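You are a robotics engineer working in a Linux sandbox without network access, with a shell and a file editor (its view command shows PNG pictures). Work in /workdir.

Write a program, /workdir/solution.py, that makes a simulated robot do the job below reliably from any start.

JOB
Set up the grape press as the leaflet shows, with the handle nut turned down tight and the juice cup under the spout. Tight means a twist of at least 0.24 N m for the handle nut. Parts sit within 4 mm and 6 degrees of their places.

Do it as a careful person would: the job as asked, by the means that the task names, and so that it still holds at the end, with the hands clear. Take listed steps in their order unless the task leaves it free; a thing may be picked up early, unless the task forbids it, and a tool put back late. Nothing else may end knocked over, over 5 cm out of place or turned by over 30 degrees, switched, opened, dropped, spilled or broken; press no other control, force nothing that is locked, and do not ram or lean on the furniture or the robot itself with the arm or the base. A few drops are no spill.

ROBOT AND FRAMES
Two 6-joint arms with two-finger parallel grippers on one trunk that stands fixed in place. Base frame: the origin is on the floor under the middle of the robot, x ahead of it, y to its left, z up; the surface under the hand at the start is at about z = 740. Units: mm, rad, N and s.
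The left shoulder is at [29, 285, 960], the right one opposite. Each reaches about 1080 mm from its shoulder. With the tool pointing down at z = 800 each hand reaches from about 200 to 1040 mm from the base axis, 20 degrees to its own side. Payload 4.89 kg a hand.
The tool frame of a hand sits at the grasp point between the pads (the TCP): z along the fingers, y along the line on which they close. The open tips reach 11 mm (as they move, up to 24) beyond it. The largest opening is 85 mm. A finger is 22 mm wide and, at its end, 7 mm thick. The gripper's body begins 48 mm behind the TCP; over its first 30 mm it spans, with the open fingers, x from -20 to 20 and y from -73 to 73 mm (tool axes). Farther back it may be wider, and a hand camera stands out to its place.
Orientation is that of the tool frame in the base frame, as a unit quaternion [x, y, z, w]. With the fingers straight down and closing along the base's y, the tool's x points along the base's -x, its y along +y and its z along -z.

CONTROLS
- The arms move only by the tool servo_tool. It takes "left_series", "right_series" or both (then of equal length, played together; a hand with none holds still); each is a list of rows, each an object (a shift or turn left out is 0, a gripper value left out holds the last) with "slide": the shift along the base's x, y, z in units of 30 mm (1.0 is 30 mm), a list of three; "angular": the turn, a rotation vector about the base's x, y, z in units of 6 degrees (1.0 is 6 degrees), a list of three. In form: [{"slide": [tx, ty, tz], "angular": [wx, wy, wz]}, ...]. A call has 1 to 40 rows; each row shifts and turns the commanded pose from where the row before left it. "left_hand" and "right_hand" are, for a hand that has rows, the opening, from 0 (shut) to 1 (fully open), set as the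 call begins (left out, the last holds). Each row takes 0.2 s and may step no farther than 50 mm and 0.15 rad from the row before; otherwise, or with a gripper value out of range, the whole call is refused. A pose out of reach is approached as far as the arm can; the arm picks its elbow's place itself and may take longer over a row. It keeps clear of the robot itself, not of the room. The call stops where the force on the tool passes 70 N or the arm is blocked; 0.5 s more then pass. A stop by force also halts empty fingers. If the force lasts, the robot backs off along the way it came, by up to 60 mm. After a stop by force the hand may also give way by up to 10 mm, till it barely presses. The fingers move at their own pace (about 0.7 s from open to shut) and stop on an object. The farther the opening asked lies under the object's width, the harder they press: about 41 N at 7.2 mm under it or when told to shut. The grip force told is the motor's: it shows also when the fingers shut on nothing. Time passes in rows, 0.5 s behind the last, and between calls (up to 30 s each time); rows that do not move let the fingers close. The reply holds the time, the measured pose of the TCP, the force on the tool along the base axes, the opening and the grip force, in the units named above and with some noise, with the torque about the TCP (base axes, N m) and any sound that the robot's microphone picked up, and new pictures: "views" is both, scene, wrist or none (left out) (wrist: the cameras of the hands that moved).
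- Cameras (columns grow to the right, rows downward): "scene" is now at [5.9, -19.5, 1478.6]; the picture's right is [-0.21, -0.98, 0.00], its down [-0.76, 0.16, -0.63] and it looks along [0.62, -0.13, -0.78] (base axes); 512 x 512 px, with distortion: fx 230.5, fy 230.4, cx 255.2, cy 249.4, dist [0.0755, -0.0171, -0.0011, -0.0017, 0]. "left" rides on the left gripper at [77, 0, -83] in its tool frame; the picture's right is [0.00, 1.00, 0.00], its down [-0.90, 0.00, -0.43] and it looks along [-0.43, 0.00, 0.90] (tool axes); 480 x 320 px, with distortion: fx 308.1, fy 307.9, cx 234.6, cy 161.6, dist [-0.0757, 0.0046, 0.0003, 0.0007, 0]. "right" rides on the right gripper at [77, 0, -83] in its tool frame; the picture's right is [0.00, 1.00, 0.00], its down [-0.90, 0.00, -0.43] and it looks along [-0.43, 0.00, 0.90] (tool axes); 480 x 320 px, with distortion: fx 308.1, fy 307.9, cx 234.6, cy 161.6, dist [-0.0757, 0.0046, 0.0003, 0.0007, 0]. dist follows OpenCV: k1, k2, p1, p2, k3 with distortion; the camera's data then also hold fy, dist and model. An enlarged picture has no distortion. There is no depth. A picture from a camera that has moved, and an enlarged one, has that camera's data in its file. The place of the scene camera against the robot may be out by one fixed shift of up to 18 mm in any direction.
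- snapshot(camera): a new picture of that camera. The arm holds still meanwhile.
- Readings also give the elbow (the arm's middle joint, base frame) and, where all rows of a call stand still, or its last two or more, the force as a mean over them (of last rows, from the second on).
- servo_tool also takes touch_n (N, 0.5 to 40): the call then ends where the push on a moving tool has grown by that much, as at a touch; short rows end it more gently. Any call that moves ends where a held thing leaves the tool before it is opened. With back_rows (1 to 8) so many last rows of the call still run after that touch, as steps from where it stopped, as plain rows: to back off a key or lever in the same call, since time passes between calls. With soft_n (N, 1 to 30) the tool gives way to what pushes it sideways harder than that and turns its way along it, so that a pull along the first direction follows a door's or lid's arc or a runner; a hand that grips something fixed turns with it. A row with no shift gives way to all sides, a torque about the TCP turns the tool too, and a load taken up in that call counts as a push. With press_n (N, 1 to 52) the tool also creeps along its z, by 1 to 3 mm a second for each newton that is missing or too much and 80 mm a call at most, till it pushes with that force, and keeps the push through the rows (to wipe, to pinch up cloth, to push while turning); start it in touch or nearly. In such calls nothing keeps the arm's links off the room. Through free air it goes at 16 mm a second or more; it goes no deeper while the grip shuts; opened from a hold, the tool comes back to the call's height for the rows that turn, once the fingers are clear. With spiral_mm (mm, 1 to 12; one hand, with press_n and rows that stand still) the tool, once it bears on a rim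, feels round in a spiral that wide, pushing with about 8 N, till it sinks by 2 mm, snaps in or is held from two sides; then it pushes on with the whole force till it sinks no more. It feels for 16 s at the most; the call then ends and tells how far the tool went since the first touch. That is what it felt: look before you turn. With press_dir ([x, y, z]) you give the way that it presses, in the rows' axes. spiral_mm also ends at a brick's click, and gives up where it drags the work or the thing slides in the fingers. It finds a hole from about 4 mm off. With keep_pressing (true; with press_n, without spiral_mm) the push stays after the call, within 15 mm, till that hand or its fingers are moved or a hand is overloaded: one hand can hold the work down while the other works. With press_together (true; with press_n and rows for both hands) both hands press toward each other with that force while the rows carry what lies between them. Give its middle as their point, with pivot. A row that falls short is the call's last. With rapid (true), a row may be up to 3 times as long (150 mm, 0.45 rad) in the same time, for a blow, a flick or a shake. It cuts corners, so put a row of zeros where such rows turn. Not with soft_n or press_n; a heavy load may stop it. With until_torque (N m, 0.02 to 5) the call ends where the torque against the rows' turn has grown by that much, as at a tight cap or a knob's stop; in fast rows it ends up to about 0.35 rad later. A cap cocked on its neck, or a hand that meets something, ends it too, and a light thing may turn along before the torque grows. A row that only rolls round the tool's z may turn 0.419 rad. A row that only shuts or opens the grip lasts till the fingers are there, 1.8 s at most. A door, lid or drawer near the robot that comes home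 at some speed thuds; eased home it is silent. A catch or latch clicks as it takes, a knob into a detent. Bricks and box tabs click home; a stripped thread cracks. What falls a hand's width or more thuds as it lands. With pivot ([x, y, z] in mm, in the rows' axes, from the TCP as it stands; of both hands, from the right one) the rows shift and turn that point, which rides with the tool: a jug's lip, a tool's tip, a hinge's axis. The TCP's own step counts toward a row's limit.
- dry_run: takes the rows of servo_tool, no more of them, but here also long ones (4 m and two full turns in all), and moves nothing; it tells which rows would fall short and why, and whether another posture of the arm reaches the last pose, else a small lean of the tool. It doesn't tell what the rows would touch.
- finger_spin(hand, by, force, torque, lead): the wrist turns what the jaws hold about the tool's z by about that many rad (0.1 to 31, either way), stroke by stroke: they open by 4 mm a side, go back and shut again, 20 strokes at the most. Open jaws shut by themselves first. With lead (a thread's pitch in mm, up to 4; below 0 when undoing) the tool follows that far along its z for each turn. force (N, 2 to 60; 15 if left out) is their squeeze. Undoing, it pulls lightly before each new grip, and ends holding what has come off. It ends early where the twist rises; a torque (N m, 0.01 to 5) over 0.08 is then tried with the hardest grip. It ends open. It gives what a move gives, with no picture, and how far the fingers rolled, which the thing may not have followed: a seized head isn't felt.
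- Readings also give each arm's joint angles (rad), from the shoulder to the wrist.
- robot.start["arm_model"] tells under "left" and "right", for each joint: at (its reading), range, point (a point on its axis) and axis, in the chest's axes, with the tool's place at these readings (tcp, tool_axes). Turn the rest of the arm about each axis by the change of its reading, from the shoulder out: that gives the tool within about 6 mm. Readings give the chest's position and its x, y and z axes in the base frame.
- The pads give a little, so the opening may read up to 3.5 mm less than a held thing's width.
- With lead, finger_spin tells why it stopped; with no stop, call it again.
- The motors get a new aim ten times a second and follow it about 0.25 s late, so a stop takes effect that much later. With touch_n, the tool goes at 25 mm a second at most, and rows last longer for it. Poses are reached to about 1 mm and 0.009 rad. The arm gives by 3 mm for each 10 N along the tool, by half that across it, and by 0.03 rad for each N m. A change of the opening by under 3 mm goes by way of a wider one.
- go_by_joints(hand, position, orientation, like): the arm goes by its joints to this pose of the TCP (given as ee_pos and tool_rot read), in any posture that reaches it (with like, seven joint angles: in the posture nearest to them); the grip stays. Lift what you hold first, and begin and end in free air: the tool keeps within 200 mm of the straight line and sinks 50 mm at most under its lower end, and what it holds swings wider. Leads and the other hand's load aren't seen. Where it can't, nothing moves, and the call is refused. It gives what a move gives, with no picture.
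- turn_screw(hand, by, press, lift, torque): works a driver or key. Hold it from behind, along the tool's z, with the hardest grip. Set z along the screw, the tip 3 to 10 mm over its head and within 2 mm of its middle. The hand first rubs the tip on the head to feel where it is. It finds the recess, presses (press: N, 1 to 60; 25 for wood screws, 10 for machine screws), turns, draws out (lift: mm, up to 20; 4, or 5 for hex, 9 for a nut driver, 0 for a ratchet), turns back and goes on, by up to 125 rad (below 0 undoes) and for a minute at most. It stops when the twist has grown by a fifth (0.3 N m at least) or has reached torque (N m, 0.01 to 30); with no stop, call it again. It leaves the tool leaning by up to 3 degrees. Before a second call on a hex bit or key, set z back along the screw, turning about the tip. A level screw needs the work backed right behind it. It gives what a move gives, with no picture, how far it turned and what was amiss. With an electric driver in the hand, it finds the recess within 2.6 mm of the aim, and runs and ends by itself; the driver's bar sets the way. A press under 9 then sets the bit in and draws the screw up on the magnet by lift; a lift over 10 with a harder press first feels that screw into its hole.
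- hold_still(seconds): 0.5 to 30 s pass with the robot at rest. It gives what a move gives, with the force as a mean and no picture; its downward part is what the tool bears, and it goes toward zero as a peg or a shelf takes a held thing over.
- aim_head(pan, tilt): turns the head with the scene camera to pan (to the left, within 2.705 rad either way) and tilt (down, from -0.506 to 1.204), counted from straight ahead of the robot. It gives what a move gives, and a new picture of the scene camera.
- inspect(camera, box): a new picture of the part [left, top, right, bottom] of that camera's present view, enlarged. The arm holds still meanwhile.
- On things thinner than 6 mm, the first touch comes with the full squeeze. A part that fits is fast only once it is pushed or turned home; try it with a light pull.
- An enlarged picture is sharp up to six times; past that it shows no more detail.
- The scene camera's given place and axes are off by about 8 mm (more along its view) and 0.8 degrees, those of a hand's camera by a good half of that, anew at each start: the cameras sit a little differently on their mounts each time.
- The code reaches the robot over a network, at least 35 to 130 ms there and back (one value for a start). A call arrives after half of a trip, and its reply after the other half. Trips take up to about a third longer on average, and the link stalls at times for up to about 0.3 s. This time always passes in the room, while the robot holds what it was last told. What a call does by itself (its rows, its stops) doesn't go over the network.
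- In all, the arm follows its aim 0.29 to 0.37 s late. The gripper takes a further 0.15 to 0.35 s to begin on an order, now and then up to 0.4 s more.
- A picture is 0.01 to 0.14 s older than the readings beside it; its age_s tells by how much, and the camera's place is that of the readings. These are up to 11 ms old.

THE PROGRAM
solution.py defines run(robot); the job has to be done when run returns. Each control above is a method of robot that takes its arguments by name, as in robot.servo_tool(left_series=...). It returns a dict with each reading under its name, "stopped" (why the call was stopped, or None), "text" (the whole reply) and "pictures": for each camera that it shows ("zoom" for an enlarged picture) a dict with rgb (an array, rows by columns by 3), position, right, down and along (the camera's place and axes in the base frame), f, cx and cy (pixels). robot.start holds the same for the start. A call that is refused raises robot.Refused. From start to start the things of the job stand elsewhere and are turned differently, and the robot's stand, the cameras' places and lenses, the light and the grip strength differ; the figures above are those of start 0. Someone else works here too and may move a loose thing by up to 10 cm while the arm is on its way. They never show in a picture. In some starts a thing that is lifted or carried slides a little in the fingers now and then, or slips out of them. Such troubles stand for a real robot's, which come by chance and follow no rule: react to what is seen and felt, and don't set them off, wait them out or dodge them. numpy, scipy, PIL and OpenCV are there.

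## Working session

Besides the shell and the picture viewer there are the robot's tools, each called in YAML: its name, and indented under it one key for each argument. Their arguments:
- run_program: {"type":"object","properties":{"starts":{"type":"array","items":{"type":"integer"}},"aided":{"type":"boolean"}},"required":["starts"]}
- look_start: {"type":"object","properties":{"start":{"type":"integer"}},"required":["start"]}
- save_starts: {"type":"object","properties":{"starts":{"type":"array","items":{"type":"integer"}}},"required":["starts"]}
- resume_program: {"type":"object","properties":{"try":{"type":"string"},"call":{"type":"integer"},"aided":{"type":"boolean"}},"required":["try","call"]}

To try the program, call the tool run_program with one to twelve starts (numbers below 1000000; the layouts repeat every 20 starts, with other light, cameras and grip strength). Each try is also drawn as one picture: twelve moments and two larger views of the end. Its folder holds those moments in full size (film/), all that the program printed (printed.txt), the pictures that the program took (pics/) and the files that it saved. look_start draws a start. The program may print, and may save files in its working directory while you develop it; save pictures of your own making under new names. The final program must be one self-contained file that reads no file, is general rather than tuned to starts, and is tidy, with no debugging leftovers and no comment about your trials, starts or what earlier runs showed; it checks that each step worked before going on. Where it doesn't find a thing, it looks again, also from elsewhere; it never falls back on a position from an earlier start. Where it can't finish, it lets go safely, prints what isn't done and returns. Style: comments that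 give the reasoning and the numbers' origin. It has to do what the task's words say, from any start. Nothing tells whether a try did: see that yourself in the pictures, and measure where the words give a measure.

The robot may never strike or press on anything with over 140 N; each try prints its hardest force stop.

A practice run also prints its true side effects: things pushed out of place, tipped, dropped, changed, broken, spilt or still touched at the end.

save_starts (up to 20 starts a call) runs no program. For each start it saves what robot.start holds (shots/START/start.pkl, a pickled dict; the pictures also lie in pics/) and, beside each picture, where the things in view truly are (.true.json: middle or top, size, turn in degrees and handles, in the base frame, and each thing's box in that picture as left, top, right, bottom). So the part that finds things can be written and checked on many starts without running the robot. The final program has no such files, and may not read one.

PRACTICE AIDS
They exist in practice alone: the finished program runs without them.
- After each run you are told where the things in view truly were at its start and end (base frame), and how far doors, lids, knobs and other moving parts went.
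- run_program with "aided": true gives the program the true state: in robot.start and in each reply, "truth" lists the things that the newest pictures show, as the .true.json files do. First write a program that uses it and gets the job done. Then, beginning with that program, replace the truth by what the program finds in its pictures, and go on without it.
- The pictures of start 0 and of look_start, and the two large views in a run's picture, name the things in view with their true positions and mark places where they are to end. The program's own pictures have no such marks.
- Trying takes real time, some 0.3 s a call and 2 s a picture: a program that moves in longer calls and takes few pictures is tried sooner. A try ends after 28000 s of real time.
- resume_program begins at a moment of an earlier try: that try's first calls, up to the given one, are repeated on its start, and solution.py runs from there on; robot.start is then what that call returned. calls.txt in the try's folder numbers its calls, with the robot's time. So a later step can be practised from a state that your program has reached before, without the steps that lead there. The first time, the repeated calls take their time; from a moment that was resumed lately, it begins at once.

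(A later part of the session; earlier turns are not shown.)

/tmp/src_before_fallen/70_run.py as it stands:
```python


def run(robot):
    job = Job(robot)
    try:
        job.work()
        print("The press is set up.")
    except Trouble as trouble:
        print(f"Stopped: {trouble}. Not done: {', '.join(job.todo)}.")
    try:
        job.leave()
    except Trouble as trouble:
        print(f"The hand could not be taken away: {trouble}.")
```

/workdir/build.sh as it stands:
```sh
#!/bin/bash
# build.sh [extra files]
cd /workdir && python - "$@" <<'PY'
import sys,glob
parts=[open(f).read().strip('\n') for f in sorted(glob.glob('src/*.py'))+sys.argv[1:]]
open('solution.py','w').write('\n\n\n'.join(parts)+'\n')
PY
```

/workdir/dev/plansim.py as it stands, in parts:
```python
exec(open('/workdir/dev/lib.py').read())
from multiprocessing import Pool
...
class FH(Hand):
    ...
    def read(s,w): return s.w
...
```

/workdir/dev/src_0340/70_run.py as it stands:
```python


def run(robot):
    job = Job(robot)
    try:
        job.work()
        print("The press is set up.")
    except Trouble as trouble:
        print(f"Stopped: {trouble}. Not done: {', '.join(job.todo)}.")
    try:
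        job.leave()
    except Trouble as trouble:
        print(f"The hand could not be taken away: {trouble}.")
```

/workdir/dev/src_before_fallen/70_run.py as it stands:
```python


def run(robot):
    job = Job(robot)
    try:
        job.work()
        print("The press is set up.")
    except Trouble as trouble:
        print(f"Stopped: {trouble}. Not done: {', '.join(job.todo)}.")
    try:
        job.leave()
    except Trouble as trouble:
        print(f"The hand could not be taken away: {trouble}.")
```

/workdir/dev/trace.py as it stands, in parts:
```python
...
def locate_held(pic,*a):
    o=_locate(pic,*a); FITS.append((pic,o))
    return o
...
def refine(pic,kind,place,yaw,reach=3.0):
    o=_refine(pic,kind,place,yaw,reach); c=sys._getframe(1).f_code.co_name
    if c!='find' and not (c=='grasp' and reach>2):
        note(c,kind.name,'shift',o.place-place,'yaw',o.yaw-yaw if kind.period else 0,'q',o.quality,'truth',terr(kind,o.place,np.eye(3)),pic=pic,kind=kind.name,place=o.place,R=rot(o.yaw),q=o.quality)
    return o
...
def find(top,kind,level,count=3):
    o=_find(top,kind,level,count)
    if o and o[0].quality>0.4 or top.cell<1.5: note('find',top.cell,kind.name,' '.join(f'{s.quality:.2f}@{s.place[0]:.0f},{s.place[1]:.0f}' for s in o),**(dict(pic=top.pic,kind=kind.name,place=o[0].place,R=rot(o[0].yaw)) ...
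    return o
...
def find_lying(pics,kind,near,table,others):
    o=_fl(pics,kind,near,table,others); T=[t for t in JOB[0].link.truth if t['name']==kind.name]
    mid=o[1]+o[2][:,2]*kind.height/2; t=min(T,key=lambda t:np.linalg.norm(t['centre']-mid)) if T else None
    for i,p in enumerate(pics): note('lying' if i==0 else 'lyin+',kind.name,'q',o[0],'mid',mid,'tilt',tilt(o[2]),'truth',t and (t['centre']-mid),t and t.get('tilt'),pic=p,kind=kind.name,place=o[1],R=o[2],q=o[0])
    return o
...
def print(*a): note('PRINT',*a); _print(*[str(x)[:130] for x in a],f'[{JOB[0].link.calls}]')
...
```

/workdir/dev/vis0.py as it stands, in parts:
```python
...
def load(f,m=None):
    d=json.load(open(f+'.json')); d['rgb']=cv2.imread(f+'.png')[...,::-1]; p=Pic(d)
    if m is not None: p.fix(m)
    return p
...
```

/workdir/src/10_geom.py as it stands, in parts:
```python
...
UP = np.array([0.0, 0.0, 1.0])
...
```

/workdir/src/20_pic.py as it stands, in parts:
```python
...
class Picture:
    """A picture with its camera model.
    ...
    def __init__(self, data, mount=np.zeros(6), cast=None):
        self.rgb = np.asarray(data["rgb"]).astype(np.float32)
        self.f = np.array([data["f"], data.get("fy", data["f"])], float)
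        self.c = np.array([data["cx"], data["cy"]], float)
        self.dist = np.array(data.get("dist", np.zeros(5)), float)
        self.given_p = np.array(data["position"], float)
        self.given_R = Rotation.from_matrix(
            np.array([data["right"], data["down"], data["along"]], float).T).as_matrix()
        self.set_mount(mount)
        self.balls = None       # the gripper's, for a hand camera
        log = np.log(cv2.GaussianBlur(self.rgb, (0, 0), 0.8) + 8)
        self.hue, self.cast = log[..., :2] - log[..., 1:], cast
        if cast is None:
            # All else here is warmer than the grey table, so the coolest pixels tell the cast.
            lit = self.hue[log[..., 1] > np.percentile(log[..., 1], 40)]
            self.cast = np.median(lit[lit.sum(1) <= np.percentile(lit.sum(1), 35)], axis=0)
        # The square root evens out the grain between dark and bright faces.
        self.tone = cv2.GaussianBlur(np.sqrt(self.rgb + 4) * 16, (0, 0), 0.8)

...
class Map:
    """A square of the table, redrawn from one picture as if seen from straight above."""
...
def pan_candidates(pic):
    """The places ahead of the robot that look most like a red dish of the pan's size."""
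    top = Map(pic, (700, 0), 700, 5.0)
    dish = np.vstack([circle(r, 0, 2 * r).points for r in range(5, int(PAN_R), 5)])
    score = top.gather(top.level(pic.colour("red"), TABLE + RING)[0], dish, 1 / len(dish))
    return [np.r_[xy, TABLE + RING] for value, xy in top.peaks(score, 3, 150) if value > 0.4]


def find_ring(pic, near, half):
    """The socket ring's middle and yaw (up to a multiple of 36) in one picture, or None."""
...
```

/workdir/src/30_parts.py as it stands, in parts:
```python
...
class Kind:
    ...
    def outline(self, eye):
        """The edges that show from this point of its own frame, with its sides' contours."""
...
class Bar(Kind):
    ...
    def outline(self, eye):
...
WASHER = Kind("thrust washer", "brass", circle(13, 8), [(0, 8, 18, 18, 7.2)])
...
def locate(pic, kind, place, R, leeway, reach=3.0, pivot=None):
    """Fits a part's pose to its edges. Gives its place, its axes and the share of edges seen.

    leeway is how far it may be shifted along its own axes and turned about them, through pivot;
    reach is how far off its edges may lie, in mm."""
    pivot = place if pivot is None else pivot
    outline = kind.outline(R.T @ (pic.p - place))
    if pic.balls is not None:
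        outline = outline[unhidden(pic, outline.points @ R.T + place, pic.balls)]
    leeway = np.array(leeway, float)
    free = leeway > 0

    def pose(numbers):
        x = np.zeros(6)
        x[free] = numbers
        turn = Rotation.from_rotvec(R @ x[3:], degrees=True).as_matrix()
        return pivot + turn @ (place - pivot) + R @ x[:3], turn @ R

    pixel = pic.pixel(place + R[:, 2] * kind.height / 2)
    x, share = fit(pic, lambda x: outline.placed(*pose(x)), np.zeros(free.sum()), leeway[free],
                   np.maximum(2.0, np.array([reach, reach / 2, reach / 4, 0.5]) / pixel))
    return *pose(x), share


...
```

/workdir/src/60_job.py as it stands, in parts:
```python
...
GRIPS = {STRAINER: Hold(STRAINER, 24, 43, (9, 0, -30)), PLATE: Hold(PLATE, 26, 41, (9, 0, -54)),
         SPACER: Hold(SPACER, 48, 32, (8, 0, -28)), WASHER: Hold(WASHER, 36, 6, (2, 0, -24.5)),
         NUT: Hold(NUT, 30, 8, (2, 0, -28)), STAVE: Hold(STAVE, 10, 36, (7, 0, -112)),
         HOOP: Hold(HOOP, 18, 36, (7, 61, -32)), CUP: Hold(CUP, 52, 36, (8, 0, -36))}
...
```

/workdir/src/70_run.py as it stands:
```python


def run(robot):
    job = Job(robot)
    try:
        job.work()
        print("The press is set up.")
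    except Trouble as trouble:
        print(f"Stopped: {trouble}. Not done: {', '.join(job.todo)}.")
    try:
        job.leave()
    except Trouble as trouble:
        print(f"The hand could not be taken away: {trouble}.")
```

```bash
cd /workdir && cat > tmp/deg.py <<'E'
exec(open('/workdir/dev/lib.py').read())
import traceback
log=pickle.load(open('/workdir/runs/041_start209/log.pkl','rb'))
t,k=next((t,k) for t,k in log if '] grasp' in t and 'washer' in t)
def mk(rgb=None):
    d=dict(k['pic']); 
    if rgb is not None: d['rgb']=np.zeros_like(d['rgb'])+rgb
    p=Picture(d); p.balls=k['balls']; return p
def tr(name,f):
    try: o=f(); print(name,'ok',getattr(o,'quality',None) if not isinstance(o,(tuple,list)) else (o[-1] if len(o) else o))
    except Trouble as e: print(name,'Trouble',e)
    except Exception as e: print(name,'CRASH',repr(e)[:150])
for rgb in (None,0,255,128):
    pic=mk(rgb)
    for kind in GRIPS:
        pic.balls=np.array([[*(pic.p+k['place'])/2,200.]])
        tr(f'{rgb} hidden {kind.name}',lambda: refine(pic,kind,k['place'],0))
        pic.balls=k['balls']
        tr(f'{rgb} behind {kind.name}',lambda: refine(pic,kind,pic.p-100*pic.R[:,2],0))
        tr(f'{rgb} far {kind.name}',lambda: refine(pic,kind,k['place']+(0,900,0),0))
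        tr(f'{rgb} held {kind.name}',lambda: locate_held(pic,kind,k['place'],np.eye(3),k['place']+30*UP))
        tr(f'{rgb} find {kind.name}',lambda: find(Map(pic,k['place'],60,1.),kind,740))
    tr(f'{rgb} ring',lambda: find_ring(pic,k['place']+80*UP,15))
    tr(f'{rgb} pans',lambda: pan_candidates(pic))
    tr(f'{rgb} lying',lambda: find_lying([pic]*3,WASHER,k['place'],740,[])[0])
E
python tmp/deg.py 2>&1 | grep -v " ok " | head -40
```

```text
None hidden strainer disc CRASH error("OpenCV(4.12.0) /io/opencv/modules/imgproc/src/imgwarp.cpp:1703: error: (-215:Assertion failed) !_map1.empty() in function 'remap'\n")
None hidden pressing plate CRASH error("OpenCV(4.12.0) /io/opencv/modules/imgproc/src/imgwarp.cpp:1703: error: (-215:Assertion failed) !_map1.empty() in function 'remap'\n")
None hidden oak spacer CRASH error("OpenCV(4.12.0) /io/opencv/modules/imgproc/src/imgwarp.cpp:1703: error: (-215:Assertion failed) !_map1.empty() in function 'remap'\n")
None hidden thrust washer CRASH error("OpenCV(4.12.0) /io/opencv/modules/imgproc/src/imgwarp.cpp:1703: error: (-215:Assertion failed) !_map1.empty() in function 'remap'\n")
None hidden handle nut CRASH error("OpenCV(4.12.0) /io/opencv/modules/imgproc/src/imgwarp.cpp:1703: error: (-215:Assertion failed) !_map1.empty() in function 'remap'\n")
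None hidden oak stave CRASH error("OpenCV(4.12.0) /io/opencv/modules/imgproc/src/imgwarp.cpp:1703: error: (-215:Assertion failed) !_map1.empty() in function 'remap'\n")
None hidden basket hoop CRASH error("OpenCV(4.12.0) /io/opencv/modules/imgproc/src/imgwarp.cpp:1703: error: (-215:Assertion failed) !_map1.empty() in function 'remap'\n")
None hidden juice cup CRASH error("OpenCV(4.12.0) /io/opencv/modules/imgproc/src/imgwarp.cpp:1703: error: (-215:Assertion failed) !_map1.empty() in function 'remap'\n")
Traceback (most recent call last):
  File "/workdir/tmp/deg.py", line 14, in <module>
    pic=mk(rgb)
  File "/workdir/tmp/deg.py", line 8, in mk
    p=Picture(d); p.balls=k['balls']; return p
  File "/workdir/src/20_pic.py", line 35, in __init__
    self.cast = np.median(lit[lit.sum(1) <= np.percentile(lit.sum(1), 35)], axis=0)
                                            ~~~~~~~~~~~~~^^^^^^^^^^^^^^^^
IndexError: index -1 is out of bounds for axis 0 with size 0
```

```bash
cd /workdir && python - <<'E'
def rep(p,old,new):
    s=open(p).read(); assert s.count(old)==1,old; open(p,'w').write(s.replace(old,new))
rep('src/20_pic.py','self.hue[log[..., 1] > np.percentile','self.hue[log[..., 1] >= np.percentile')
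rep('src/30_parts.py','''pic.balls)]
    leeway = np.array''','''pic.balls)]
    if not len(outline.points):
        return place, R, 0.0
    leeway = np.array''')
E
python tmp/deg.py 2>&1 | grep -v " ok " | head -40
```

```text
(no output)
```

```bash
cd /workdir && python - <<'E'
def rep(p,old,new):
    s=open(p).read(); assert s.count(old)==1,old; open(p,'w').write(s.replace(old,new))
rep('src/70_run.py','''    except Trouble as trouble:
        print(f"Stopped:''','''    except Exception as trouble:        # whatever went wrong, the hand still has to let go
        print(f"Stopped:''')
E
./build.sh && awk 'length>100' solution.py; python -m pyflakes solution.py 2>&1 | head; python -c "
import ast,sys
src=open('solution.py').read(); t=ast.parse(src)
import re
names=[n.name for n in ast.walk(t) if isinstance(n,(ast.FunctionDef,ast.ClassDef))]+[x.id for n in t.body if isinstance(n,ast.Assign) for y in n.targets for x in ast.walk(y) if isinstance(x,ast.Name)]
print([n for n in names if len(re.findall(r'\b'+n+r'\b',src))<2])"; wc -l solution.py; md5sum solution.py; rm -rf dev/src_final1; cp -r src dev/src_final1; grep -n -i "open(\|pickle\|truth\|trial\|start [0-9]" solution.py
```

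```text
python3.13: No module named pyflakes
['run', '__add__', '__getitem__']
1833 solution.py
f228ad5c3d7337fba250c390d1839485  solution.py
```

run_program:
  starts: [400,401,402,403,404,405,406,407,408,409]

```text
start 400: the program ran to its end; ended at 1087 s after 504 calls; force stops 0; side effects: none; picture: runs/042_start400/film.png
truly, at the start (base frame, mm): strainer disc middle [539.0, 150.0, 752.0], turned 64.0 degrees; pressing plate middle [605.0, -351.0, 771.0], turned 125.0 degrees; oak spacer middle [515.0, 2.0, 755.0], turned -73.0 degrees; oak spacer middle [544.0, -83.0, 755.0], turned 8.0 degrees; thrust washer middle [571.0, -145.0, 744.0], turned 97.0 degrees; oak stave middle [670.0, 207.0, 801.0], turned 174.0 degrees; oak stave middle [710.0, 203.0, 801.0], turned 174.0 degrees; oak stave middle [750.0, 198.0, 801.0], turned 174.0 degrees; oak stave middle [790.0, 194.0, 801.0], turned 174.0 degrees; oak stave middle [830.0, 190.0, 801.0], turned 174.0 degrees; oak stave middle [665.0, 155.0, 801.0], turned 174.0 degrees; oak stave middle [705.0, 151.0, 801.0], turned 174.0 degrees; oak stave middle [744.0, 147.0, 801.0], turned 174.0 degrees; oak stave middle [784.0, 143.0, 801.0], turned 174.0 degrees; oak stave middle [824.0, 138.0, 801.0], turned 174.0 degrees; basket hoop middle [758.0, -279.0, 751.0], turned 90.0 degrees
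truly, at the end (base frame, mm): strainer disc middle [730.0, -90.0, 812.0], turned 54.0 degrees; pressing plate middle [729.0, -90.0, 855.0], turned 145.0 degrees; oak spacer middle [730.0, -90.0, 901.0], turned -83.0 degrees; oak spacer middle [730.0, -90.0, 931.0], turned 17.0 degrees; oak stave middle [765.0, -138.0, 855.0], turned -144.0 degrees; oak stave middle [696.0, -42.0, 855.0], turned -144.0 degrees; oak stave middle [674.0, -108.0, 855.0], turned 108.0 degrees; oak stave middle [730.0, -149.0, 855.0], turned 180.0 degrees; oak stave middle [695.0, -138.0, 855.0], turned 144.0 degrees; oak stave middle [786.0, -108.0, 855.0], turned -108.0 degrees; oak stave middle [674.0, -72.0, 855.0], turned -108.0 degrees; oak stave middle [786.0, -72.0, 855.0], turned 108.0 degrees; oak stave middle [730.0, -31.0, 855.0], turned 180.0 degrees; oak stave middle [764.0, -43.0, 855.0], turned 144.0 degrees; basket hoop middle [729.0, -91.0, 901.0], turned 106.0 degrees; juice cup middle [605.0, -90.0, 761.0], turned 92.0 degrees
The handle nut holds 0.67 N m.
The press is set up.

start 401: the program ran to its end; ended at 1083 s after 487 calls; force stops 0; side effects: none; picture: runs/042_start401/film.png
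truly, at the start (base frame, mm): strainer disc middle [604.0, 145.0, 752.0], turned -153.0 degrees; pressing plate middle [657.0, -289.0, 771.0], turned -162.0 degrees; oak spacer middle [597.0, 33.0, 755.0], turned 86.0 degrees; oak spacer middle [591.0, -61.0, 755.0], turned -63.0 degrees; thrust washer middle [536.0, -143.0, 744.0], turned -21.0 degrees; oak stave middle [708.0, 114.0, 801.0], turned -170.0 degrees; oak stave middle [748.0, 121.0, 801.0], turned -170.0 degrees; oak stave middle [787.0, 128.0, 801.0], turned -170.0 degrees; oak stave middle [827.0, 134.0, 801.0], turned -170.0 degrees; oak stave middle [866.0, 141.0, 801.0], turned -170.0 degrees; oak stave middle [717.0, 63.0, 801.0], turned -170.0 degrees; oak stave middle [756.0, 70.0, 801.0], turned -170.0 degrees; oak stave middle [796.0, 76.0, 801.0], turned -170.0 degrees; oak stave middle [835.0, 83.0, 801.0], turned -170.0 degrees; oak stave middle [875.0, 90.0, 801.0], turned -170.0 degrees; basket hoop middle [812.0, -323.0, 751.0], turned 87.0 degrees
truly, at the end (base frame, mm): strainer disc middle [780.0, -90.0, 812.0], turned -173.0 degrees; pressing plate middle [780.0, -89.0, 855.0], turned -152.0 degrees; oak spacer middle [780.0, -90.0, 931.0], turned 75.0 degrees; oak spacer middle [781.0, -90.0, 901.0], turned -63.0 degrees; thrust washer middle [780.0, -91.0, 950.0], turned -23.0 degrees; oak stave middle [815.0, -138.0, 855.0], turned -144.0 degrees; oak stave middle [724.0, -72.0, 855.0], turned -108.0 degrees; oak stave middle [780.0, -149.0, 855.0], turned -180.0 degrees; oak stave middle [724.0, -108.0, 855.0], turned -72.0 degrees; oak stave middle [745.0, -138.0, 855.0], turned 144.0 degrees; oak stave middle [836.0, -109.0, 855.0], turned -108.0 degrees; oak stave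 middle [836.0, -72.0, 855.0], turned 108.0 degrees; oak stave middle [745.0, -42.0, 855.0], turned -144.0 degrees; oak stave middle [815.0, -42.0, 855.0], turned 144.0 degrees; basket hoop middle [780.0, -91.0, 901.0], turned 102.0 degrees; juice cup middle [654.0, -90.0, 761.0], turned -162.0 degrees
The handle nut holds 0.67 N m.
The press is set up.

start 402: the program ran to its end; ended at 1182 s after 528 calls; force stops 0; side effects: none; picture: runs/042_start402/film.png
truly, at the start (base frame, mm): strainer disc middle [637.0, 72.0, 752.0], turned 80.0 degrees; pressing plate middle [714.0, -305.0, 771.0], turned 94.0 degrees; oak spacer middle [832.0, 212.0, 755.0], turned -140.0 degrees; oak spacer middle [617.0, -34.0, 755.0], turned 75.0 degrees; thrust washer middle [628.0, -352.0, 744.0], turned 4.0 degrees; oak stave middle [743.0, 140.0, 801.0], turned 177.0 degrees; oak stave middle [783.0, 139.0, 801.0], turned 177.0 degrees; oak stave middle [822.0, 137.0, 801.0], turned 177.0 degrees; oak stave middle [862.0, 135.0, 801.0], turned 177.0 degrees; oak stave middle [902.0, 133.0, 801.0], turned 177.0 degrees; oak stave middle [740.0, 88.0, 801.0], turned 177.0 degrees; oak stave middle [780.0, 87.0, 801.0], turned 177.0 degrees; oak stave middle [820.0, 85.0, 801.0], turned 177.0 degrees; oak stave middle [860.0, 83.0, 801.0], turned 177.0 degrees; oak stave middle [900.0, 81.0, 801.0], turned 177.0 degrees; basket hoop middle [884.0, -286.0, 751.0], turned 82.0 degrees
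truly, at the end (base frame, mm): strainer disc middle [830.0, -91.0, 812.0], turned 71.0 degrees; pressing plate middle [830.0, -89.0, 855.0], turned 94.0 degrees; oak spacer middle [829.0, -90.0, 931.0], turned -160.0 degrees; oak spacer middle [830.0, -90.0, 901.0], turned 64.0 degrees; oak stave middle [886.0, -108.0, 855.0], turned -108.0 degrees; oak stave middle [774.0, -72.0, 855.0], turned -108.0 degrees; oak stave middle [795.0, -43.0, 855.0], turned -144.0 degrees; oak stave middle [865.0, -42.0, 855.0], turned 144.0 degrees; oak stave middle [795.0, -138.0, 855.0], turned 144.0 degrees; oak stave middle [865.0, -138.0, 855.0], turned -144.0 degrees; oak stave middle [886.0, -72.0, 855.0], turned 108.0 degrees; oak stave middle [830.0, -149.0, 855.0], turned -180.0 degrees; oak stave middle [774.0, -108.0, 855.0], turned 108.0 degrees; basket hoop middle [831.0, -90.0, 901.0], turned 87.0 degrees; juice cup middle [704.0, -90.0, 761.0], turned 90.0 degrees; handle nut middle [830.0, -90.0, 965.0], turned -19.0 degrees
thrust washer: the fingers shut to 0 mm, not to 36 mm
The handle nut holds 0.71 N m.
The press is set up.

start 403: the program ran to its end; ended at 1230 s after 560 calls; force stops 0; side effects: none; picture: runs/042_start403/film.png
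truly, at the start (base frame, mm): strainer disc middle [469.0, 17.0, 752.0], turned -142.0 degrees; pressing plate middle [541.0, -433.0, 771.0], turned -92.0 degrees; oak spacer middle [707.0, 98.0, 755.0], turned 153.0 degrees; oak spacer middle [454.0, -136.0, 755.0], turned 25.0 degrees; thrust washer middle [454.0, -228.0, 744.0], turned 125.0 degrees; oak stave middle [613.0, 2.0, 801.0], turned -174.0 degrees; oak stave middle [653.0, 6.0, 801.0], turned -174.0 degrees; oak stave middle [692.0, 10.0, 801.0], turned -174.0 degrees; oak stave middle [732.0, 15.0, 801.0], turned -174.0 degrees; oak stave middle [772.0, 19.0, 801.0], turned -174.0 degrees; oak stave middle [618.0, -50.0, 801.0], turned -174.0 degrees; oak stave middle [658.0, -46.0, 801.0], turned -174.0 degrees; oak stave middle [698.0, -41.0, 801.0], turned -174.0 degrees; oak stave middle [738.0, -37.0, 801.0], turned -174.0 degrees; oak stave middle [778.0, -33.0, 801.0], turned -174.0 degrees; basket hoop middle [706.0, -420.0, 751.0], turned 87.0 degrees
truly, at the end (base frame, mm): strainer disc middle [680.0, -189.0, 812.0], turned -160.0 degrees; pressing plate middle [680.0, -190.0, 855.0], turned -63.0 degrees; oak spacer middle [679.0, -190.0, 931.0], turned 143.0 degrees; oak spacer middle [680.0, -190.0, 901.0], turned 15.0 degrees; oak stave middle [736.0, -171.0, 855.0], turned 108.0 degrees; oak stave middle [736.0, -208.0, 855.0], turned -108.0 degrees; oak stave middle [714.0, -142.0, 855.0], turned 144.0 degrees; oak stave middle [715.0, -238.0, 855.0], turned -144.0 degrees; oak stave middle [680.0, -131.0, 855.0], turned 180.0 degrees; oak stave middle [624.0, -208.0, 855.0], turned 108.0 degrees; oak stave middle [624.0, -171.0, 855.0], turned -108.0 degrees; oak stave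 middle [645.0, -237.0, 855.0], turned 144.0 degrees; oak stave middle [646.0, -142.0, 855.0], turned -144.0 degrees; oak stave middle [680.0, -249.0, 855.0], turned -180.0 degrees; basket hoop middle [679.0, -190.0, 901.0], turned 104.0 degrees; juice cup middle [554.0, -190.0, 761.0], turned 100.0 degrees
oak spacer: the fingers have closed on less than they held
oak spacer: the hand met something 3 mm over it
handle nut: the fingers have closed on less than they held
The handle nut holds 0.80 N m.
The press is set up.

start 404: the program ran to its end; ended at 1197 s after 519 calls; force stops 0; side effects: none; picture: runs/042_start404/film.png
truly, at the start (base frame, mm): strainer disc middle [474.0, 211.0, 752.0], turned -153.0 degrees; pressing plate middle [555.0, -265.0, 771.0], turned 90.0 degrees; oak spacer middle [473.0, 97.0, 755.0], turned 84.0 degrees; oak spacer middle [441.0, 19.0, 755.0], turned 91.0 degrees; thrust washer middle [502.0, -117.0, 744.0], turned -164.0 degrees; oak stave middle [603.0, 267.0, 801.0], turned 167.0 degrees; oak stave middle [642.0, 258.0, 801.0], turned 167.0 degrees; oak stave middle [681.0, 249.0, 801.0], turned 167.0 degrees; oak stave middle [720.0, 240.0, 801.0], turned 167.0 degrees; oak stave middle [759.0, 231.0, 801.0], turned 167.0 degrees; oak stave middle [591.0, 216.0, 801.0], turned 167.0 degrees; oak stave middle [630.0, 207.0, 801.0], turned 167.0 degrees; oak stave middle [669.0, 198.0, 801.0], turned 167.0 degrees; oak stave middle [708.0, 189.0, 801.0], turned 167.0 degrees; oak stave middle [747.0, 181.0, 801.0], turned 167.0 degrees; basket hoop middle [715.0, -259.0, 751.0], turned -159.0 degrees
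truly, at the end (base frame, mm): pressing plate middle [680.0, -40.0, 855.0], turned 106.0 degrees; oak spacer middle [680.0, -41.0, 931.0], turned 64.0 degrees; oak spacer middle [680.0, -40.0, 901.0], turned 69.0 degrees; thrust washer middle [680.0, -40.0, 950.0], turned -175.0 degrees; oak stave middle [715.0, -88.0, 855.0], turned -144.0 degrees; oak stave middle [646.0, 8.0, 855.0], turned -144.0 degrees; oak stave middle [624.0, -58.0, 855.0], turned -72.0 degrees; oak stave middle [645.0, -87.0, 855.0], turned 144.0 degrees; oak stave middle [736.0, -58.0, 855.0], turned -108.0 degrees; oak stave middle [624.0, -22.0, 855.0], turned -108.0 degrees; oak stave middle [736.0, -22.0, 855.0], turned -72.0 degrees; oak stave middle [680.0, -99.0, 855.0], turned 180.0 degrees; oak stave middle [715.0, 7.0, 855.0], turned 144.0 degrees; basket hoop middle [679.0, -41.0, 901.0], turned -142.0 degrees; juice cup middle [554.0, -40.0, 761.0], turned 48.0 degrees; handle nut middle [680.0, -40.0, 965.0], turned 163.0 degrees
strainer disc: the fingers have closed on less than they held
strainer disc: the fingers shut to 0 mm, not to 24 mm
oak stave: the fingers have closed on less than they held
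The handle nut holds 0.66 N m.
The press is set up.

start 405: the program ran to its end; ended at 1032 s after 467 calls; force stops 0; side effects: none; picture: runs/042_start405/film.png
truly, at the start (base frame, mm): strainer disc middle [634.0, 219.0, 752.0], turned 103.0 degrees; pressing plate middle [705.0, -265.0, 771.0], turned 90.0 degrees; oak spacer middle [629.0, 115.0, 755.0], turned 72.0 degrees; oak spacer middle [608.0, -10.0, 755.0], turned 155.0 degrees; thrust washer middle [626.0, -82.0, 744.0], turned 147.0 degrees; oak stave middle [750.0, 213.0, 801.0], turned 168.0 degrees; oak stave middle [789.0, 205.0, 801.0], turned 168.0 degrees; oak stave middle [828.0, 196.0, 801.0], turned 168.0 degrees; oak stave middle [867.0, 188.0, 801.0], turned 168.0 degrees; oak stave middle [906.0, 180.0, 801.0], turned 168.0 degrees; oak stave middle [739.0, 162.0, 801.0], turned 168.0 degrees; oak stave middle [778.0, 154.0, 801.0], turned 168.0 degrees; oak stave middle [817.0, 145.0, 801.0], turned 168.0 degrees; oak stave middle [856.0, 137.0, 801.0], turned 168.0 degrees; oak stave middle [895.0, 129.0, 801.0], turned 168.0 degrees; basket hoop middle [863.0, -245.0, 751.0], turned 108.0 degrees
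truly, at the end (base frame, mm): pressing plate middle [830.0, -41.0, 855.0], turned 111.0 degrees; oak spacer middle [829.0, -39.0, 931.0], turned 62.0 degrees; oak spacer middle [829.0, -40.0, 901.0], turned 146.0 degrees; oak stave middle [886.0, -58.0, 855.0], turned -108.0 degrees; oak stave middle [886.0, -22.0, 855.0], turned 108.0 degrees; oak stave middle [796.0, 8.0, 855.0], turned -144.0 degrees; oak stave middle [830.0, 19.0, 855.0], turned 180.0 degrees; oak stave middle [864.0, 8.0, 855.0], turned 144.0 degrees; oak stave middle [865.0, -88.0, 855.0], turned -144.0 degrees; oak stave middle [774.0, -22.0, 855.0], turned -108.0 degrees; oak stave middle [830.0, -99.0, 855.0], turned 180.0 degrees; oak stave middle [774.0, -58.0, 855.0], turned 108.0 degrees; oak stave middle [795.0, -88.0, 855.0], turned 144.0 degrees; basket hoop middle [829.0, -41.0, 901.0], turned 123.0 degrees; juice cup middle [704.0, -40.0, 761.0], turned 52.0 degrees; handle nut middle [830.0, -40.0, 965.0], turned -15.0 degrees
The handle nut holds 0.57 N m.
The press is set up.

start 406: the program ran to its end; ended at 1099 s after 495 calls; force stops 0; side effects: none; picture: runs/042_start406/film.png
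truly, at the start (base frame, mm): strainer disc middle [503.0, 263.0, 752.0], turned 91.0 degrees; pressing plate middle [607.0, -216.0, 771.0], turned 106.0 degrees; oak spacer middle [509.0, 126.0, 755.0], turned -17.0 degrees; oak spacer middle [551.0, 41.0, 755.0], turned 90.0 degrees; thrust washer middle [520.0, -33.0, 744.0], turned -55.0 degrees; oak stave middle [624.0, 282.0, 801.0], turned -173.0 degrees; oak stave middle [663.0, 287.0, 801.0], turned -173.0 degrees; oak stave middle [703.0, 292.0, 801.0], turned -173.0 degrees; oak stave middle [743.0, 296.0, 801.0], turned -173.0 degrees; oak stave middle [782.0, 301.0, 801.0], turned -173.0 degrees; oak stave middle [630.0, 231.0, 801.0], turned -173.0 degrees; oak stave middle [669.0, 235.0, 801.0], turned -173.0 degrees; oak stave middle [709.0, 240.0, 801.0], turned -173.0 degrees; oak stave middle [749.0, 245.0, 801.0], turned -173.0 degrees; oak stave middle [789.0, 249.0, 801.0], turned -173.0 degrees; basket hoop middle [759.0, -190.0, 751.0], turned 96.0 degrees
truly, at the end (base frame, mm): pressing plate middle [730.0, 10.0, 855.0], turned 125.0 degrees; oak spacer middle [730.0, 10.0, 901.0], turned -17.0 degrees; oak spacer middle [730.0, 10.0, 931.0], turned 99.0 degrees; thrust washer middle [730.0, 10.0, 950.0], turned -45.0 degrees; oak stave middle [786.0, -8.0, 855.0], turned -108.0 degrees; oak stave middle [674.0, 28.0, 855.0], turned -108.0 degrees; oak stave middle [695.0, 58.0, 855.0], turned -144.0 degrees; oak stave middle [765.0, 58.0, 855.0], turned 144.0 degrees; oak stave middle [730.0, 69.0, 855.0], turned -180.0 degrees; oak stave middle [765.0, -37.0, 855.0], turned -144.0 degrees; oak stave middle [786.0, 28.0, 855.0], turned 108.0 degrees; oak stave middle [674.0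, -8.0, 855.0], turned 108.0 degrees; oak stave middle [730.0, -49.0, 855.0], turned -180.0 degrees; oak stave middle [695.0, -38.0, 855.0], turned 144.0 degrees; basket hoop middle [729.0, 11.0, 901.0], turned 74.0 degrees; juice cup middle [605.0, 11.0, 761.0], turned 135.0 degrees
The handle nut holds 0.64 N m.
The press is set up.

start 407: the program ran to its end; ended at 1125 s after 512 calls; force stops 0; side effects: none; picture: runs/042_start407/film.png
truly, at the start (base frame, mm): strainer disc middle [590.0, 104.0, 752.0], turned 77.0 degrees; pressing plate middle [659.0, -381.0, 771.0], turned 98.0 degrees; oak spacer middle [611.0, -63.0, 755.0], turned 96.0 degrees; oak spacer middle [542.0, -76.0, 755.0], turned -91.0 degrees; thrust washer middle [598.0, -192.0, 744.0], turned 112.0 degrees; oak stave middle [701.0, 125.0, 801.0], turned -163.0 degrees; oak stave middle [740.0, 137.0, 801.0], turned -163.0 degrees; oak stave middle [778.0, 148.0, 801.0], turned -163.0 degrees; oak stave middle [816.0, 160.0, 801.0], turned -163.0 degrees; oak stave middle [855.0, 171.0, 801.0], turned -163.0 degrees; oak stave middle [716.0, 75.0, 801.0], turned -163.0 degrees; oak stave middle [755.0, 87.0, 801.0], turned -163.0 degrees; oak stave middle [793.0, 98.0, 801.0], turned -163.0 degrees; oak stave middle [831.0, 110.0, 801.0], turned -163.0 degrees; oak stave middle [870.0, 121.0, 801.0], turned -163.0 degrees; basket hoop middle [845.0, -354.0, 751.0], turned 92.0 degrees
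truly, at the end (base frame, mm): strainer disc middle [780.0, -140.0, 812.0], turned 70.0 degrees; pressing plate middle [780.0, -139.0, 855.0], turned 118.0 degrees; oak spacer middle [780.0, -139.0, 931.0], turned 85.0 degrees; oak spacer middle [780.0, -140.0, 901.0], turned -97.0 degrees; oak stave middle [815.0, -187.0, 855.0], turned -144.0 degrees; oak stave middle [780.0, -199.0, 855.0], turned 180.0 degrees; oak stave middle [724.0, -121.0, 855.0], turned -108.0 degrees; oak stave middle [724.0, -158.0, 855.0], turned 108.0 degrees; oak stave middle [815.0, -92.0, 855.0], turned 144.0 degrees; oak stave middle [836.0, -157.0, 855.0], turned -108.0 degrees; oak stave middle [836.0, -121.0, 855.0], turned 108.0 degrees; oak stave middle [745.0, -92.0, 855.0], turned -144.0 degrees; oak stave middle [780.0, -81.0, 855.0], turned 180.0 degrees; oak stave middle [745.0, -188.0, 855.0], turned 144.0 degrees; basket hoop middle [779.0, -140.0, 901.0], turned 97.0 degrees; juice cup middle [654.0, -141.0, 761.0], turned 90.0 degrees
strainer disc: the fingers shut to 0 mm, not to 24 mm
The handle nut holds 0.66 N m.
The press is set up.

start 408: the program ran to its end; ended at 1014 s after 431 calls; force stops 0; side effects: none; picture: runs/042_start408/film.png
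truly, at the start (base frame, mm): strainer disc middle [653.0, 214.0, 752.0], turned 174.0 degrees; pressing plate middle [708.0, -287.0, 771.0], turned 78.0 degrees; oak spacer middle [656.0, 108.0, 755.0], turned -178.0 degrees; oak spacer middle [611.0, 36.0, 755.0], turned -69.0 degrees; thrust washer middle [668.0, -84.0, 744.0], turned 111.0 degrees; oak stave middle [762.0, 167.0, 801.0], turned -168.0 degrees; oak stave middle [802.0, 176.0, 801.0], turned -168.0 degrees; oak stave middle [841.0, 184.0, 801.0], turned -168.0 degrees; oak stave middle [880.0, 192.0, 801.0], turned -168.0 degrees; oak stave middle [919.0, 200.0, 801.0], turned -168.0 degrees; oak stave middle [773.0, 116.0, 801.0], turned -168.0 degrees; oak stave middle [812.0, 125.0, 801.0], turned -168.0 degrees; oak stave middle [851.0, 133.0, 801.0], turned -168.0 degrees; oak stave middle [891.0, 141.0, 801.0], turned -168.0 degrees; oak stave middle [930.0, 149.0, 801.0], turned -168.0 degrees; basket hoop middle [879.0, -256.0, 751.0], turned 99.0 degrees
truly, at the end (base frame, mm): pressing plate middle [830.0, -40.0, 855.0], turned 98.0 degrees; oak spacer middle [831.0, -40.0, 931.0], turned 171.0 degrees; oak spacer middle [831.0, -40.0, 901.0], turned -80.0 degrees; oak stave middle [865.0, -88.0, 855.0], turned -144.0 degrees; oak stave middle [774.0, -22.0, 855.0], turned -108.0 degrees; oak stave middle [830.0, -99.0, 855.0], turned -180.0 degrees; oak stave middle [774.0, -58.0, 855.0], turned 108.0 degrees; oak stave middle [864.0, 8.0, 855.0], turned 144.0 degrees; oak stave middle [886.0, -58.0, 855.0], turned -108.0 degrees; oak stave middle [886.0, -22.0, 855.0], turned 108.0 degrees; oak stave middle [795.0, 7.0, 855.0], turned -144.0 degrees; oak stave middle [795.0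, -88.0, 855.0], turned 144.0 degrees; basket hoop middle [829.0, -41.0, 901.0], turned 115.0 degrees; juice cup middle [705.0, -40.0, 761.0], turned 116.0 degrees; handle nut middle [830.0, -40.0, 965.0], turned 162.0 degrees; white worm middle [620.0, 626.0, 766.0], turned 90.0 degrees
The handle nut holds 0.58 N m.
The press is set up.

start 409: the program ran to its end; ended at 1024 s after 458 calls; force stops 0; side effects: none; picture: runs/042_start409/film.png
truly, at the start (base frame, mm): strainer disc middle [530.0, 169.0, 752.0], turned 102.0 degrees; pressing plate middle [579.0, -322.0, 771.0], turned 91.0 degrees; oak spacer middle [544.0, -74.0, 755.0], turned -178.0 degrees; oak spacer middle [533.0, -2.0, 755.0], turned -14.0 degrees; thrust washer middle [492.0, -149.0, 744.0], turned 87.0 degrees; oak stave middle [647.0, 111.0, 801.0], turned -167.0 degrees; oak stave middle [686.0, 119.0, 801.0], turned -167.0 degrees; oak stave middle [725.0, 128.0, 801.0], turned -167.0 degrees; oak stave middle [764.0, 137.0, 801.0], turned -167.0 degrees; oak stave middle [803.0, 145.0, 801.0], turned -167.0 degrees; oak stave middle [658.0, 60.0, 801.0], turned -167.0 degrees; oak stave middle [697.0, 68.0, 801.0], turned -167.0 degrees; oak stave middle [736.0, 77.0, 801.0], turned -167.0 degrees; oak stave middle [775.0, 86.0, 801.0], turned -167.0 degrees; oak stave middle [814.0, 95.0, 801.0], turned -167.0 degrees; basket hoop middle [746.0, -298.0, 751.0], turned -106.0 degrees
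truly, at the end (base frame, mm): strainer disc middle [731.0, -90.0, 812.0], turned 81.0 degrees; pressing plate middle [730.0, -90.0, 855.0], turned 107.0 degrees; oak spacer middle [731.0, -89.0, 931.0], turned -178.0 degrees; oak spacer middle [730.0, -89.0, 901.0], turned -64.0 degrees; oak stave middle [786.0, -108.0, 855.0], turned -108.0 degrees; oak stave middle [674.0, -71.0, 855.0], turned -108.0 degrees; oak stave middle [786.0, -71.0, 855.0], turned 108.0 degrees; oak stave middle [730.0, -149.0, 855.0], turned -180.0 degrees; oak stave middle [764.0, -42.0, 855.0], turned 144.0 degrees; oak stave middle [765.0, -138.0, 855.0], turned -144.0 degrees; oak stave middle [695.0, -42.0, 855.0], turned -144.0 degrees; oak stave middle [674.0, -108.0, 855.0], turned 108.0 degrees; oak stave middle [730.0, -31.0, 855.0], turned 180.0 degrees; oak stave middle [695.0, -137.0, 855.0], turned 144.0 degrees; basket hoop middle [729.0, -91.0, 901.0], turned -91.0 degrees; juice cup middle [603.0, -89.0, 761.0], turned 78.0 degrees
The handle nut holds 0.80 N m.
The press is set up.
```

```bash
cd /workdir && ls runs/042_start400/pics | tail -8 && cat > dev/ends.py <<'E'
import sys,glob,cv2,numpy as np
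ims=[]
for d in sorted(glob.glob(sys.argv[1])):
    fs=sorted(glob.glob(d+'/pics/*.png'))
    for f in (fs[-3],fs[-1]) if len(sys.argv)<3 else [fs[int(i)] for i in sys.argv[2].split(',')]:
        im=cv2.resize(cv2.imread(f),(390,260),interpolation=cv2.INTER_AREA)[::-1,::-1].copy()
        cv2.putText(im,d[-3:]+' '+f.split('/')[-1][:-4],(4,16),0,0.5,(0,255,255),1); ims.append(im)
while len(ims)%4: ims.append(ims[0]*0)
cv2.imwrite('/workdir/tmp/a.png',np.vstack([np.hstack(ims[i:i+4]) for i in range(0,len(ims),4)]))
E
python dev/ends.py 'runs/042_start40*'
```

```text
425_zoom.json
425_zoom.png
537_zoom.json
537_zoom.png
539_zoom.json
539_zoom.png
555_zoom.json
555_zoom.png
```

View /workdir/tmp/a.png

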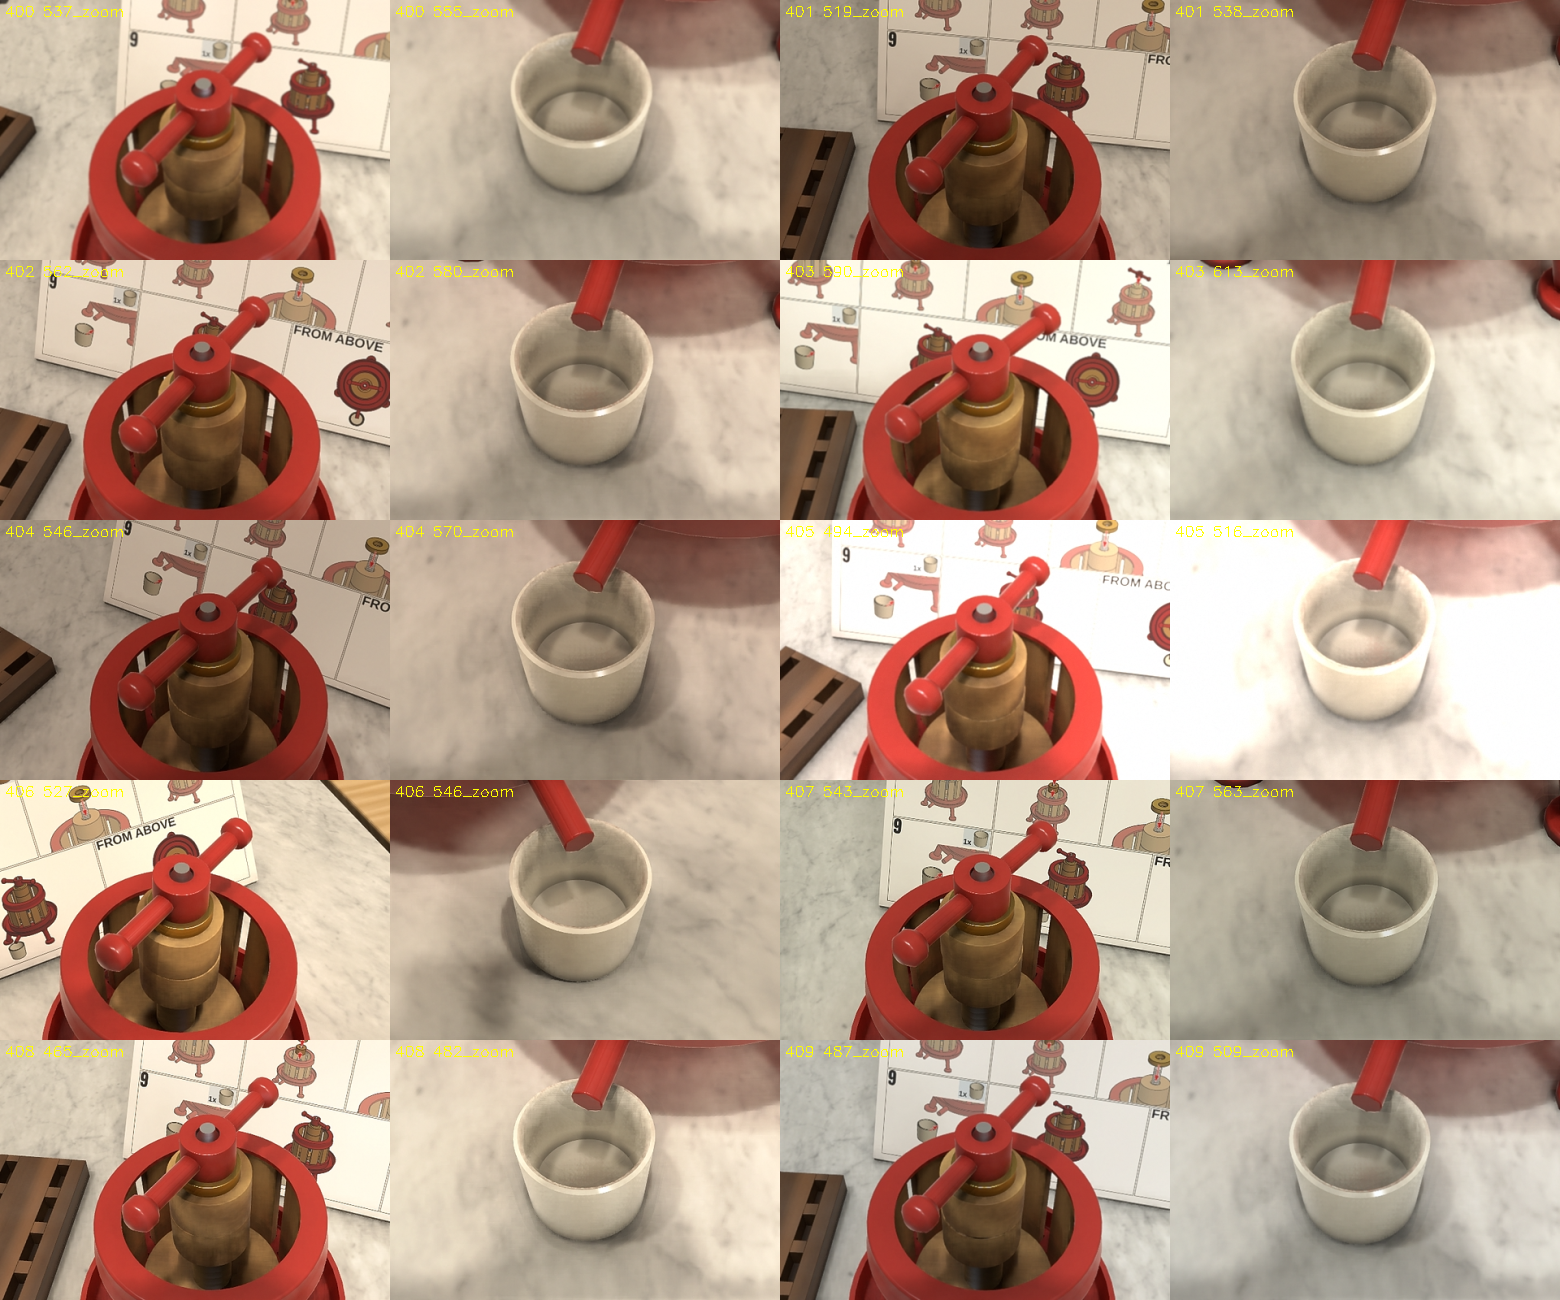

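```bash
cd /workdir && for s in 402 403 404 407; do echo $s; ls runs/042_start$s/pics/*.png | xargs -n1 basename | sed 's/.png//' | tr '\n' ' ' | cut -c1-1100; echo; done; sed -n 40,60p runs/042_start407/calls.txt | cut -c1-200
```

```text
402
000_left 000_right 000_scene 004_scene 006_zoom 009_zoom 011_zoom 014_zoom 016_zoom 019_zoom 020_left 024_zoom 026_zoom 029_zoom 031_zoom 034_zoom 036_zoom 037_right 038_right 041_right 044_right 048_left 049_zoom 051_zoom 052_zoom 056_left 059_left 062_zoom 073_left 084_zoom 094_left 108_zoom 119_right 133_zoom 145_right 156_zoom 168_left 179_zoom 191_right 204_zoom 216_right 226_zoom 234_right 244_zoom 251_left 264_zoom 271_left 281_zoom 288_left 298_zoom 306_left 317_zoom 329_right 335_right 339_zoom 349_right 360_zoom 368_left 382_zoom 394_right 396_zoom 398_zoom 400_zoom 403_zoom 409_right 421_zoom 432_right 442_zoom 562_zoom 564_zoom 580_zoom 

403
000_left 000_right 000_scene 004_scene 006_zoom 009_zoom 011_zoom 014_zoom 016_zoom 019_zoom 020_left 024_zoom 026_zoom 029_zoom 031_zoom 034_zoom 036_zoom 037_right 038_right 041_right 042_zoom 043_zoom 046_right 050_left 051_zoom 053_zoom 057_right 060_zoom 069_right 085_zoom 093_right 104_zoom 117_right 130_zoom 142_right 153_zoom 165_right 175_zoom 182_right 209_zoom 217_right 230_zoom 238_right 247_zoom 254_right 265_zoom 274_right 286_zoom 298_right 306_zoom 314_right 326_zoom 333_right 338_right 343_zoom 351_right 361_zoom 376_left 378_zoom 380_zoom 383_zoom 385_zoom 390_zoom 398_left 412_zoom 424_right 435_zoom 444_right 447_zoom 449_zoom 451_zoom 453_zoom 460_right 472_zoom 590_zoom 592_zoom 613_zoom 

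404
000_left 000_right 000_scene 004_scene 006_zoom 009_zoom 011_zoom 014_zoom 016_zoom 019_zoom 020_left 024_zoom 026_zoom 029_zoom 031_zoom 034_zoom 036_zoom 037_right 038_right 041_right 042_zoom 043_zoom 046_right 050_left 053_left 056_left 059_zoom 070_left 072_zoom 075_zoom 077_zoom 080_zoom 093_left 095_zoom 097_zoom 100_zoom 103_zoom 112_left 125_zoom 134_left 146_zoom 154_right 164_zoom 170_right 186_zoom 195_right 205_zoom 217_right 228_zoom 236_right 243_zoom 250_right 263_zoom 273_right 282_zoom 291_left 299_zoom 307_zoom 318_left 327_zoom 337_left 347_zoom 356_right 361_right 366_zoom 373_right 386_zoom 394_right 407_zoom 413_right 424_zoom 433_right 441_zoom 546_zoom 548_zoom 570_zoom 

407
000_left 000_right 000_scene 004_scene 006_zoom 009_zoom 011_zoom 014_zoom 016_zoom 019_zoom 020_left 024_zoom 026_zoom 029_zoom 031_zoom 034_zoom 036_zoom 037_right 038_right 041_right 042_zoom 043_zoom 046_right 050_left 051_zoom 053_zoom 054_zoom 058_left 061_left 064_zoom 077_left 079_zoom 082_zoom 084_zoom 087_zoom 096_left 111_zoom 121_left 133_zoom 144_right 152_zoom 158_right 172_zoom 180_right 191_zoom 200_left 214_zoom 225_right 238_zoom 250_right 259_zoom 268_right 277_zoom 287_right 300_zoom 312_left 325_zoom 332_left 342_zoom 349_right 359_right 363_zoom 370_right 383_zoom 389_right 400_zoom 407_right 418_zoom 427_right 435_zoom 543_zoom 546_zoom 563_zoom 

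40 87.0 s snapshot
41 95.7 s inspect
42 99.1 s inspect
43 101.9 s inspect
44 107.4 s servo_tool
45 107.5 s snapshot
46 117.1 s servo_tool
47 117.1 s snapshot
48 125.0 s servo_tool
49 125.1 s inspect
50 126.8 s servo_tool
51 130.1 s servo_tool
52 131.1 s servo_tool
53 132.2 s servo_tool
54 133.3 s servo_tool
55 134.3 s servo_tool
56 136.4 s servo_tool
57 138.5 s servo_tool
58 140.5 s servo_tool
59 144.9 s servo_tool
60 144.9 s snapshot
```

```bash
cd /workdir && cat > dev/pick.py <<'E'
import sys,cv2,numpy as np
ims=[]
for a in sys.argv[2:]:
    s,ns=a.split(':')
    for n in ns.split(','):
        import glob
        f=glob.glob(f'/workdir/runs/{sys.argv[1]}_start{s}/pics/{n}_*.png')[0]
        im=cv2.resize(cv2.imread(f),(390,260),interpolation=cv2.INTER_AREA)[::-1,::-1].copy()
        cv2.putText(im,s+' '+n,(4,16),0,0.5,(0,255,255),1); ims.append(im)
while len(ims)%4: ims.append(ims[0]*0)
cv2.imwrite('/workdir/tmp/a.png',np.vstack([np.hstack(ims[i:i+4]) for i in range(0,len(ims),4)]))
E
python dev/pick.py 042 402:382,394,396,403 407:064,077,079,087 404:059,070,080,093 403:361,376,378,385
```

```text
(no output)
```

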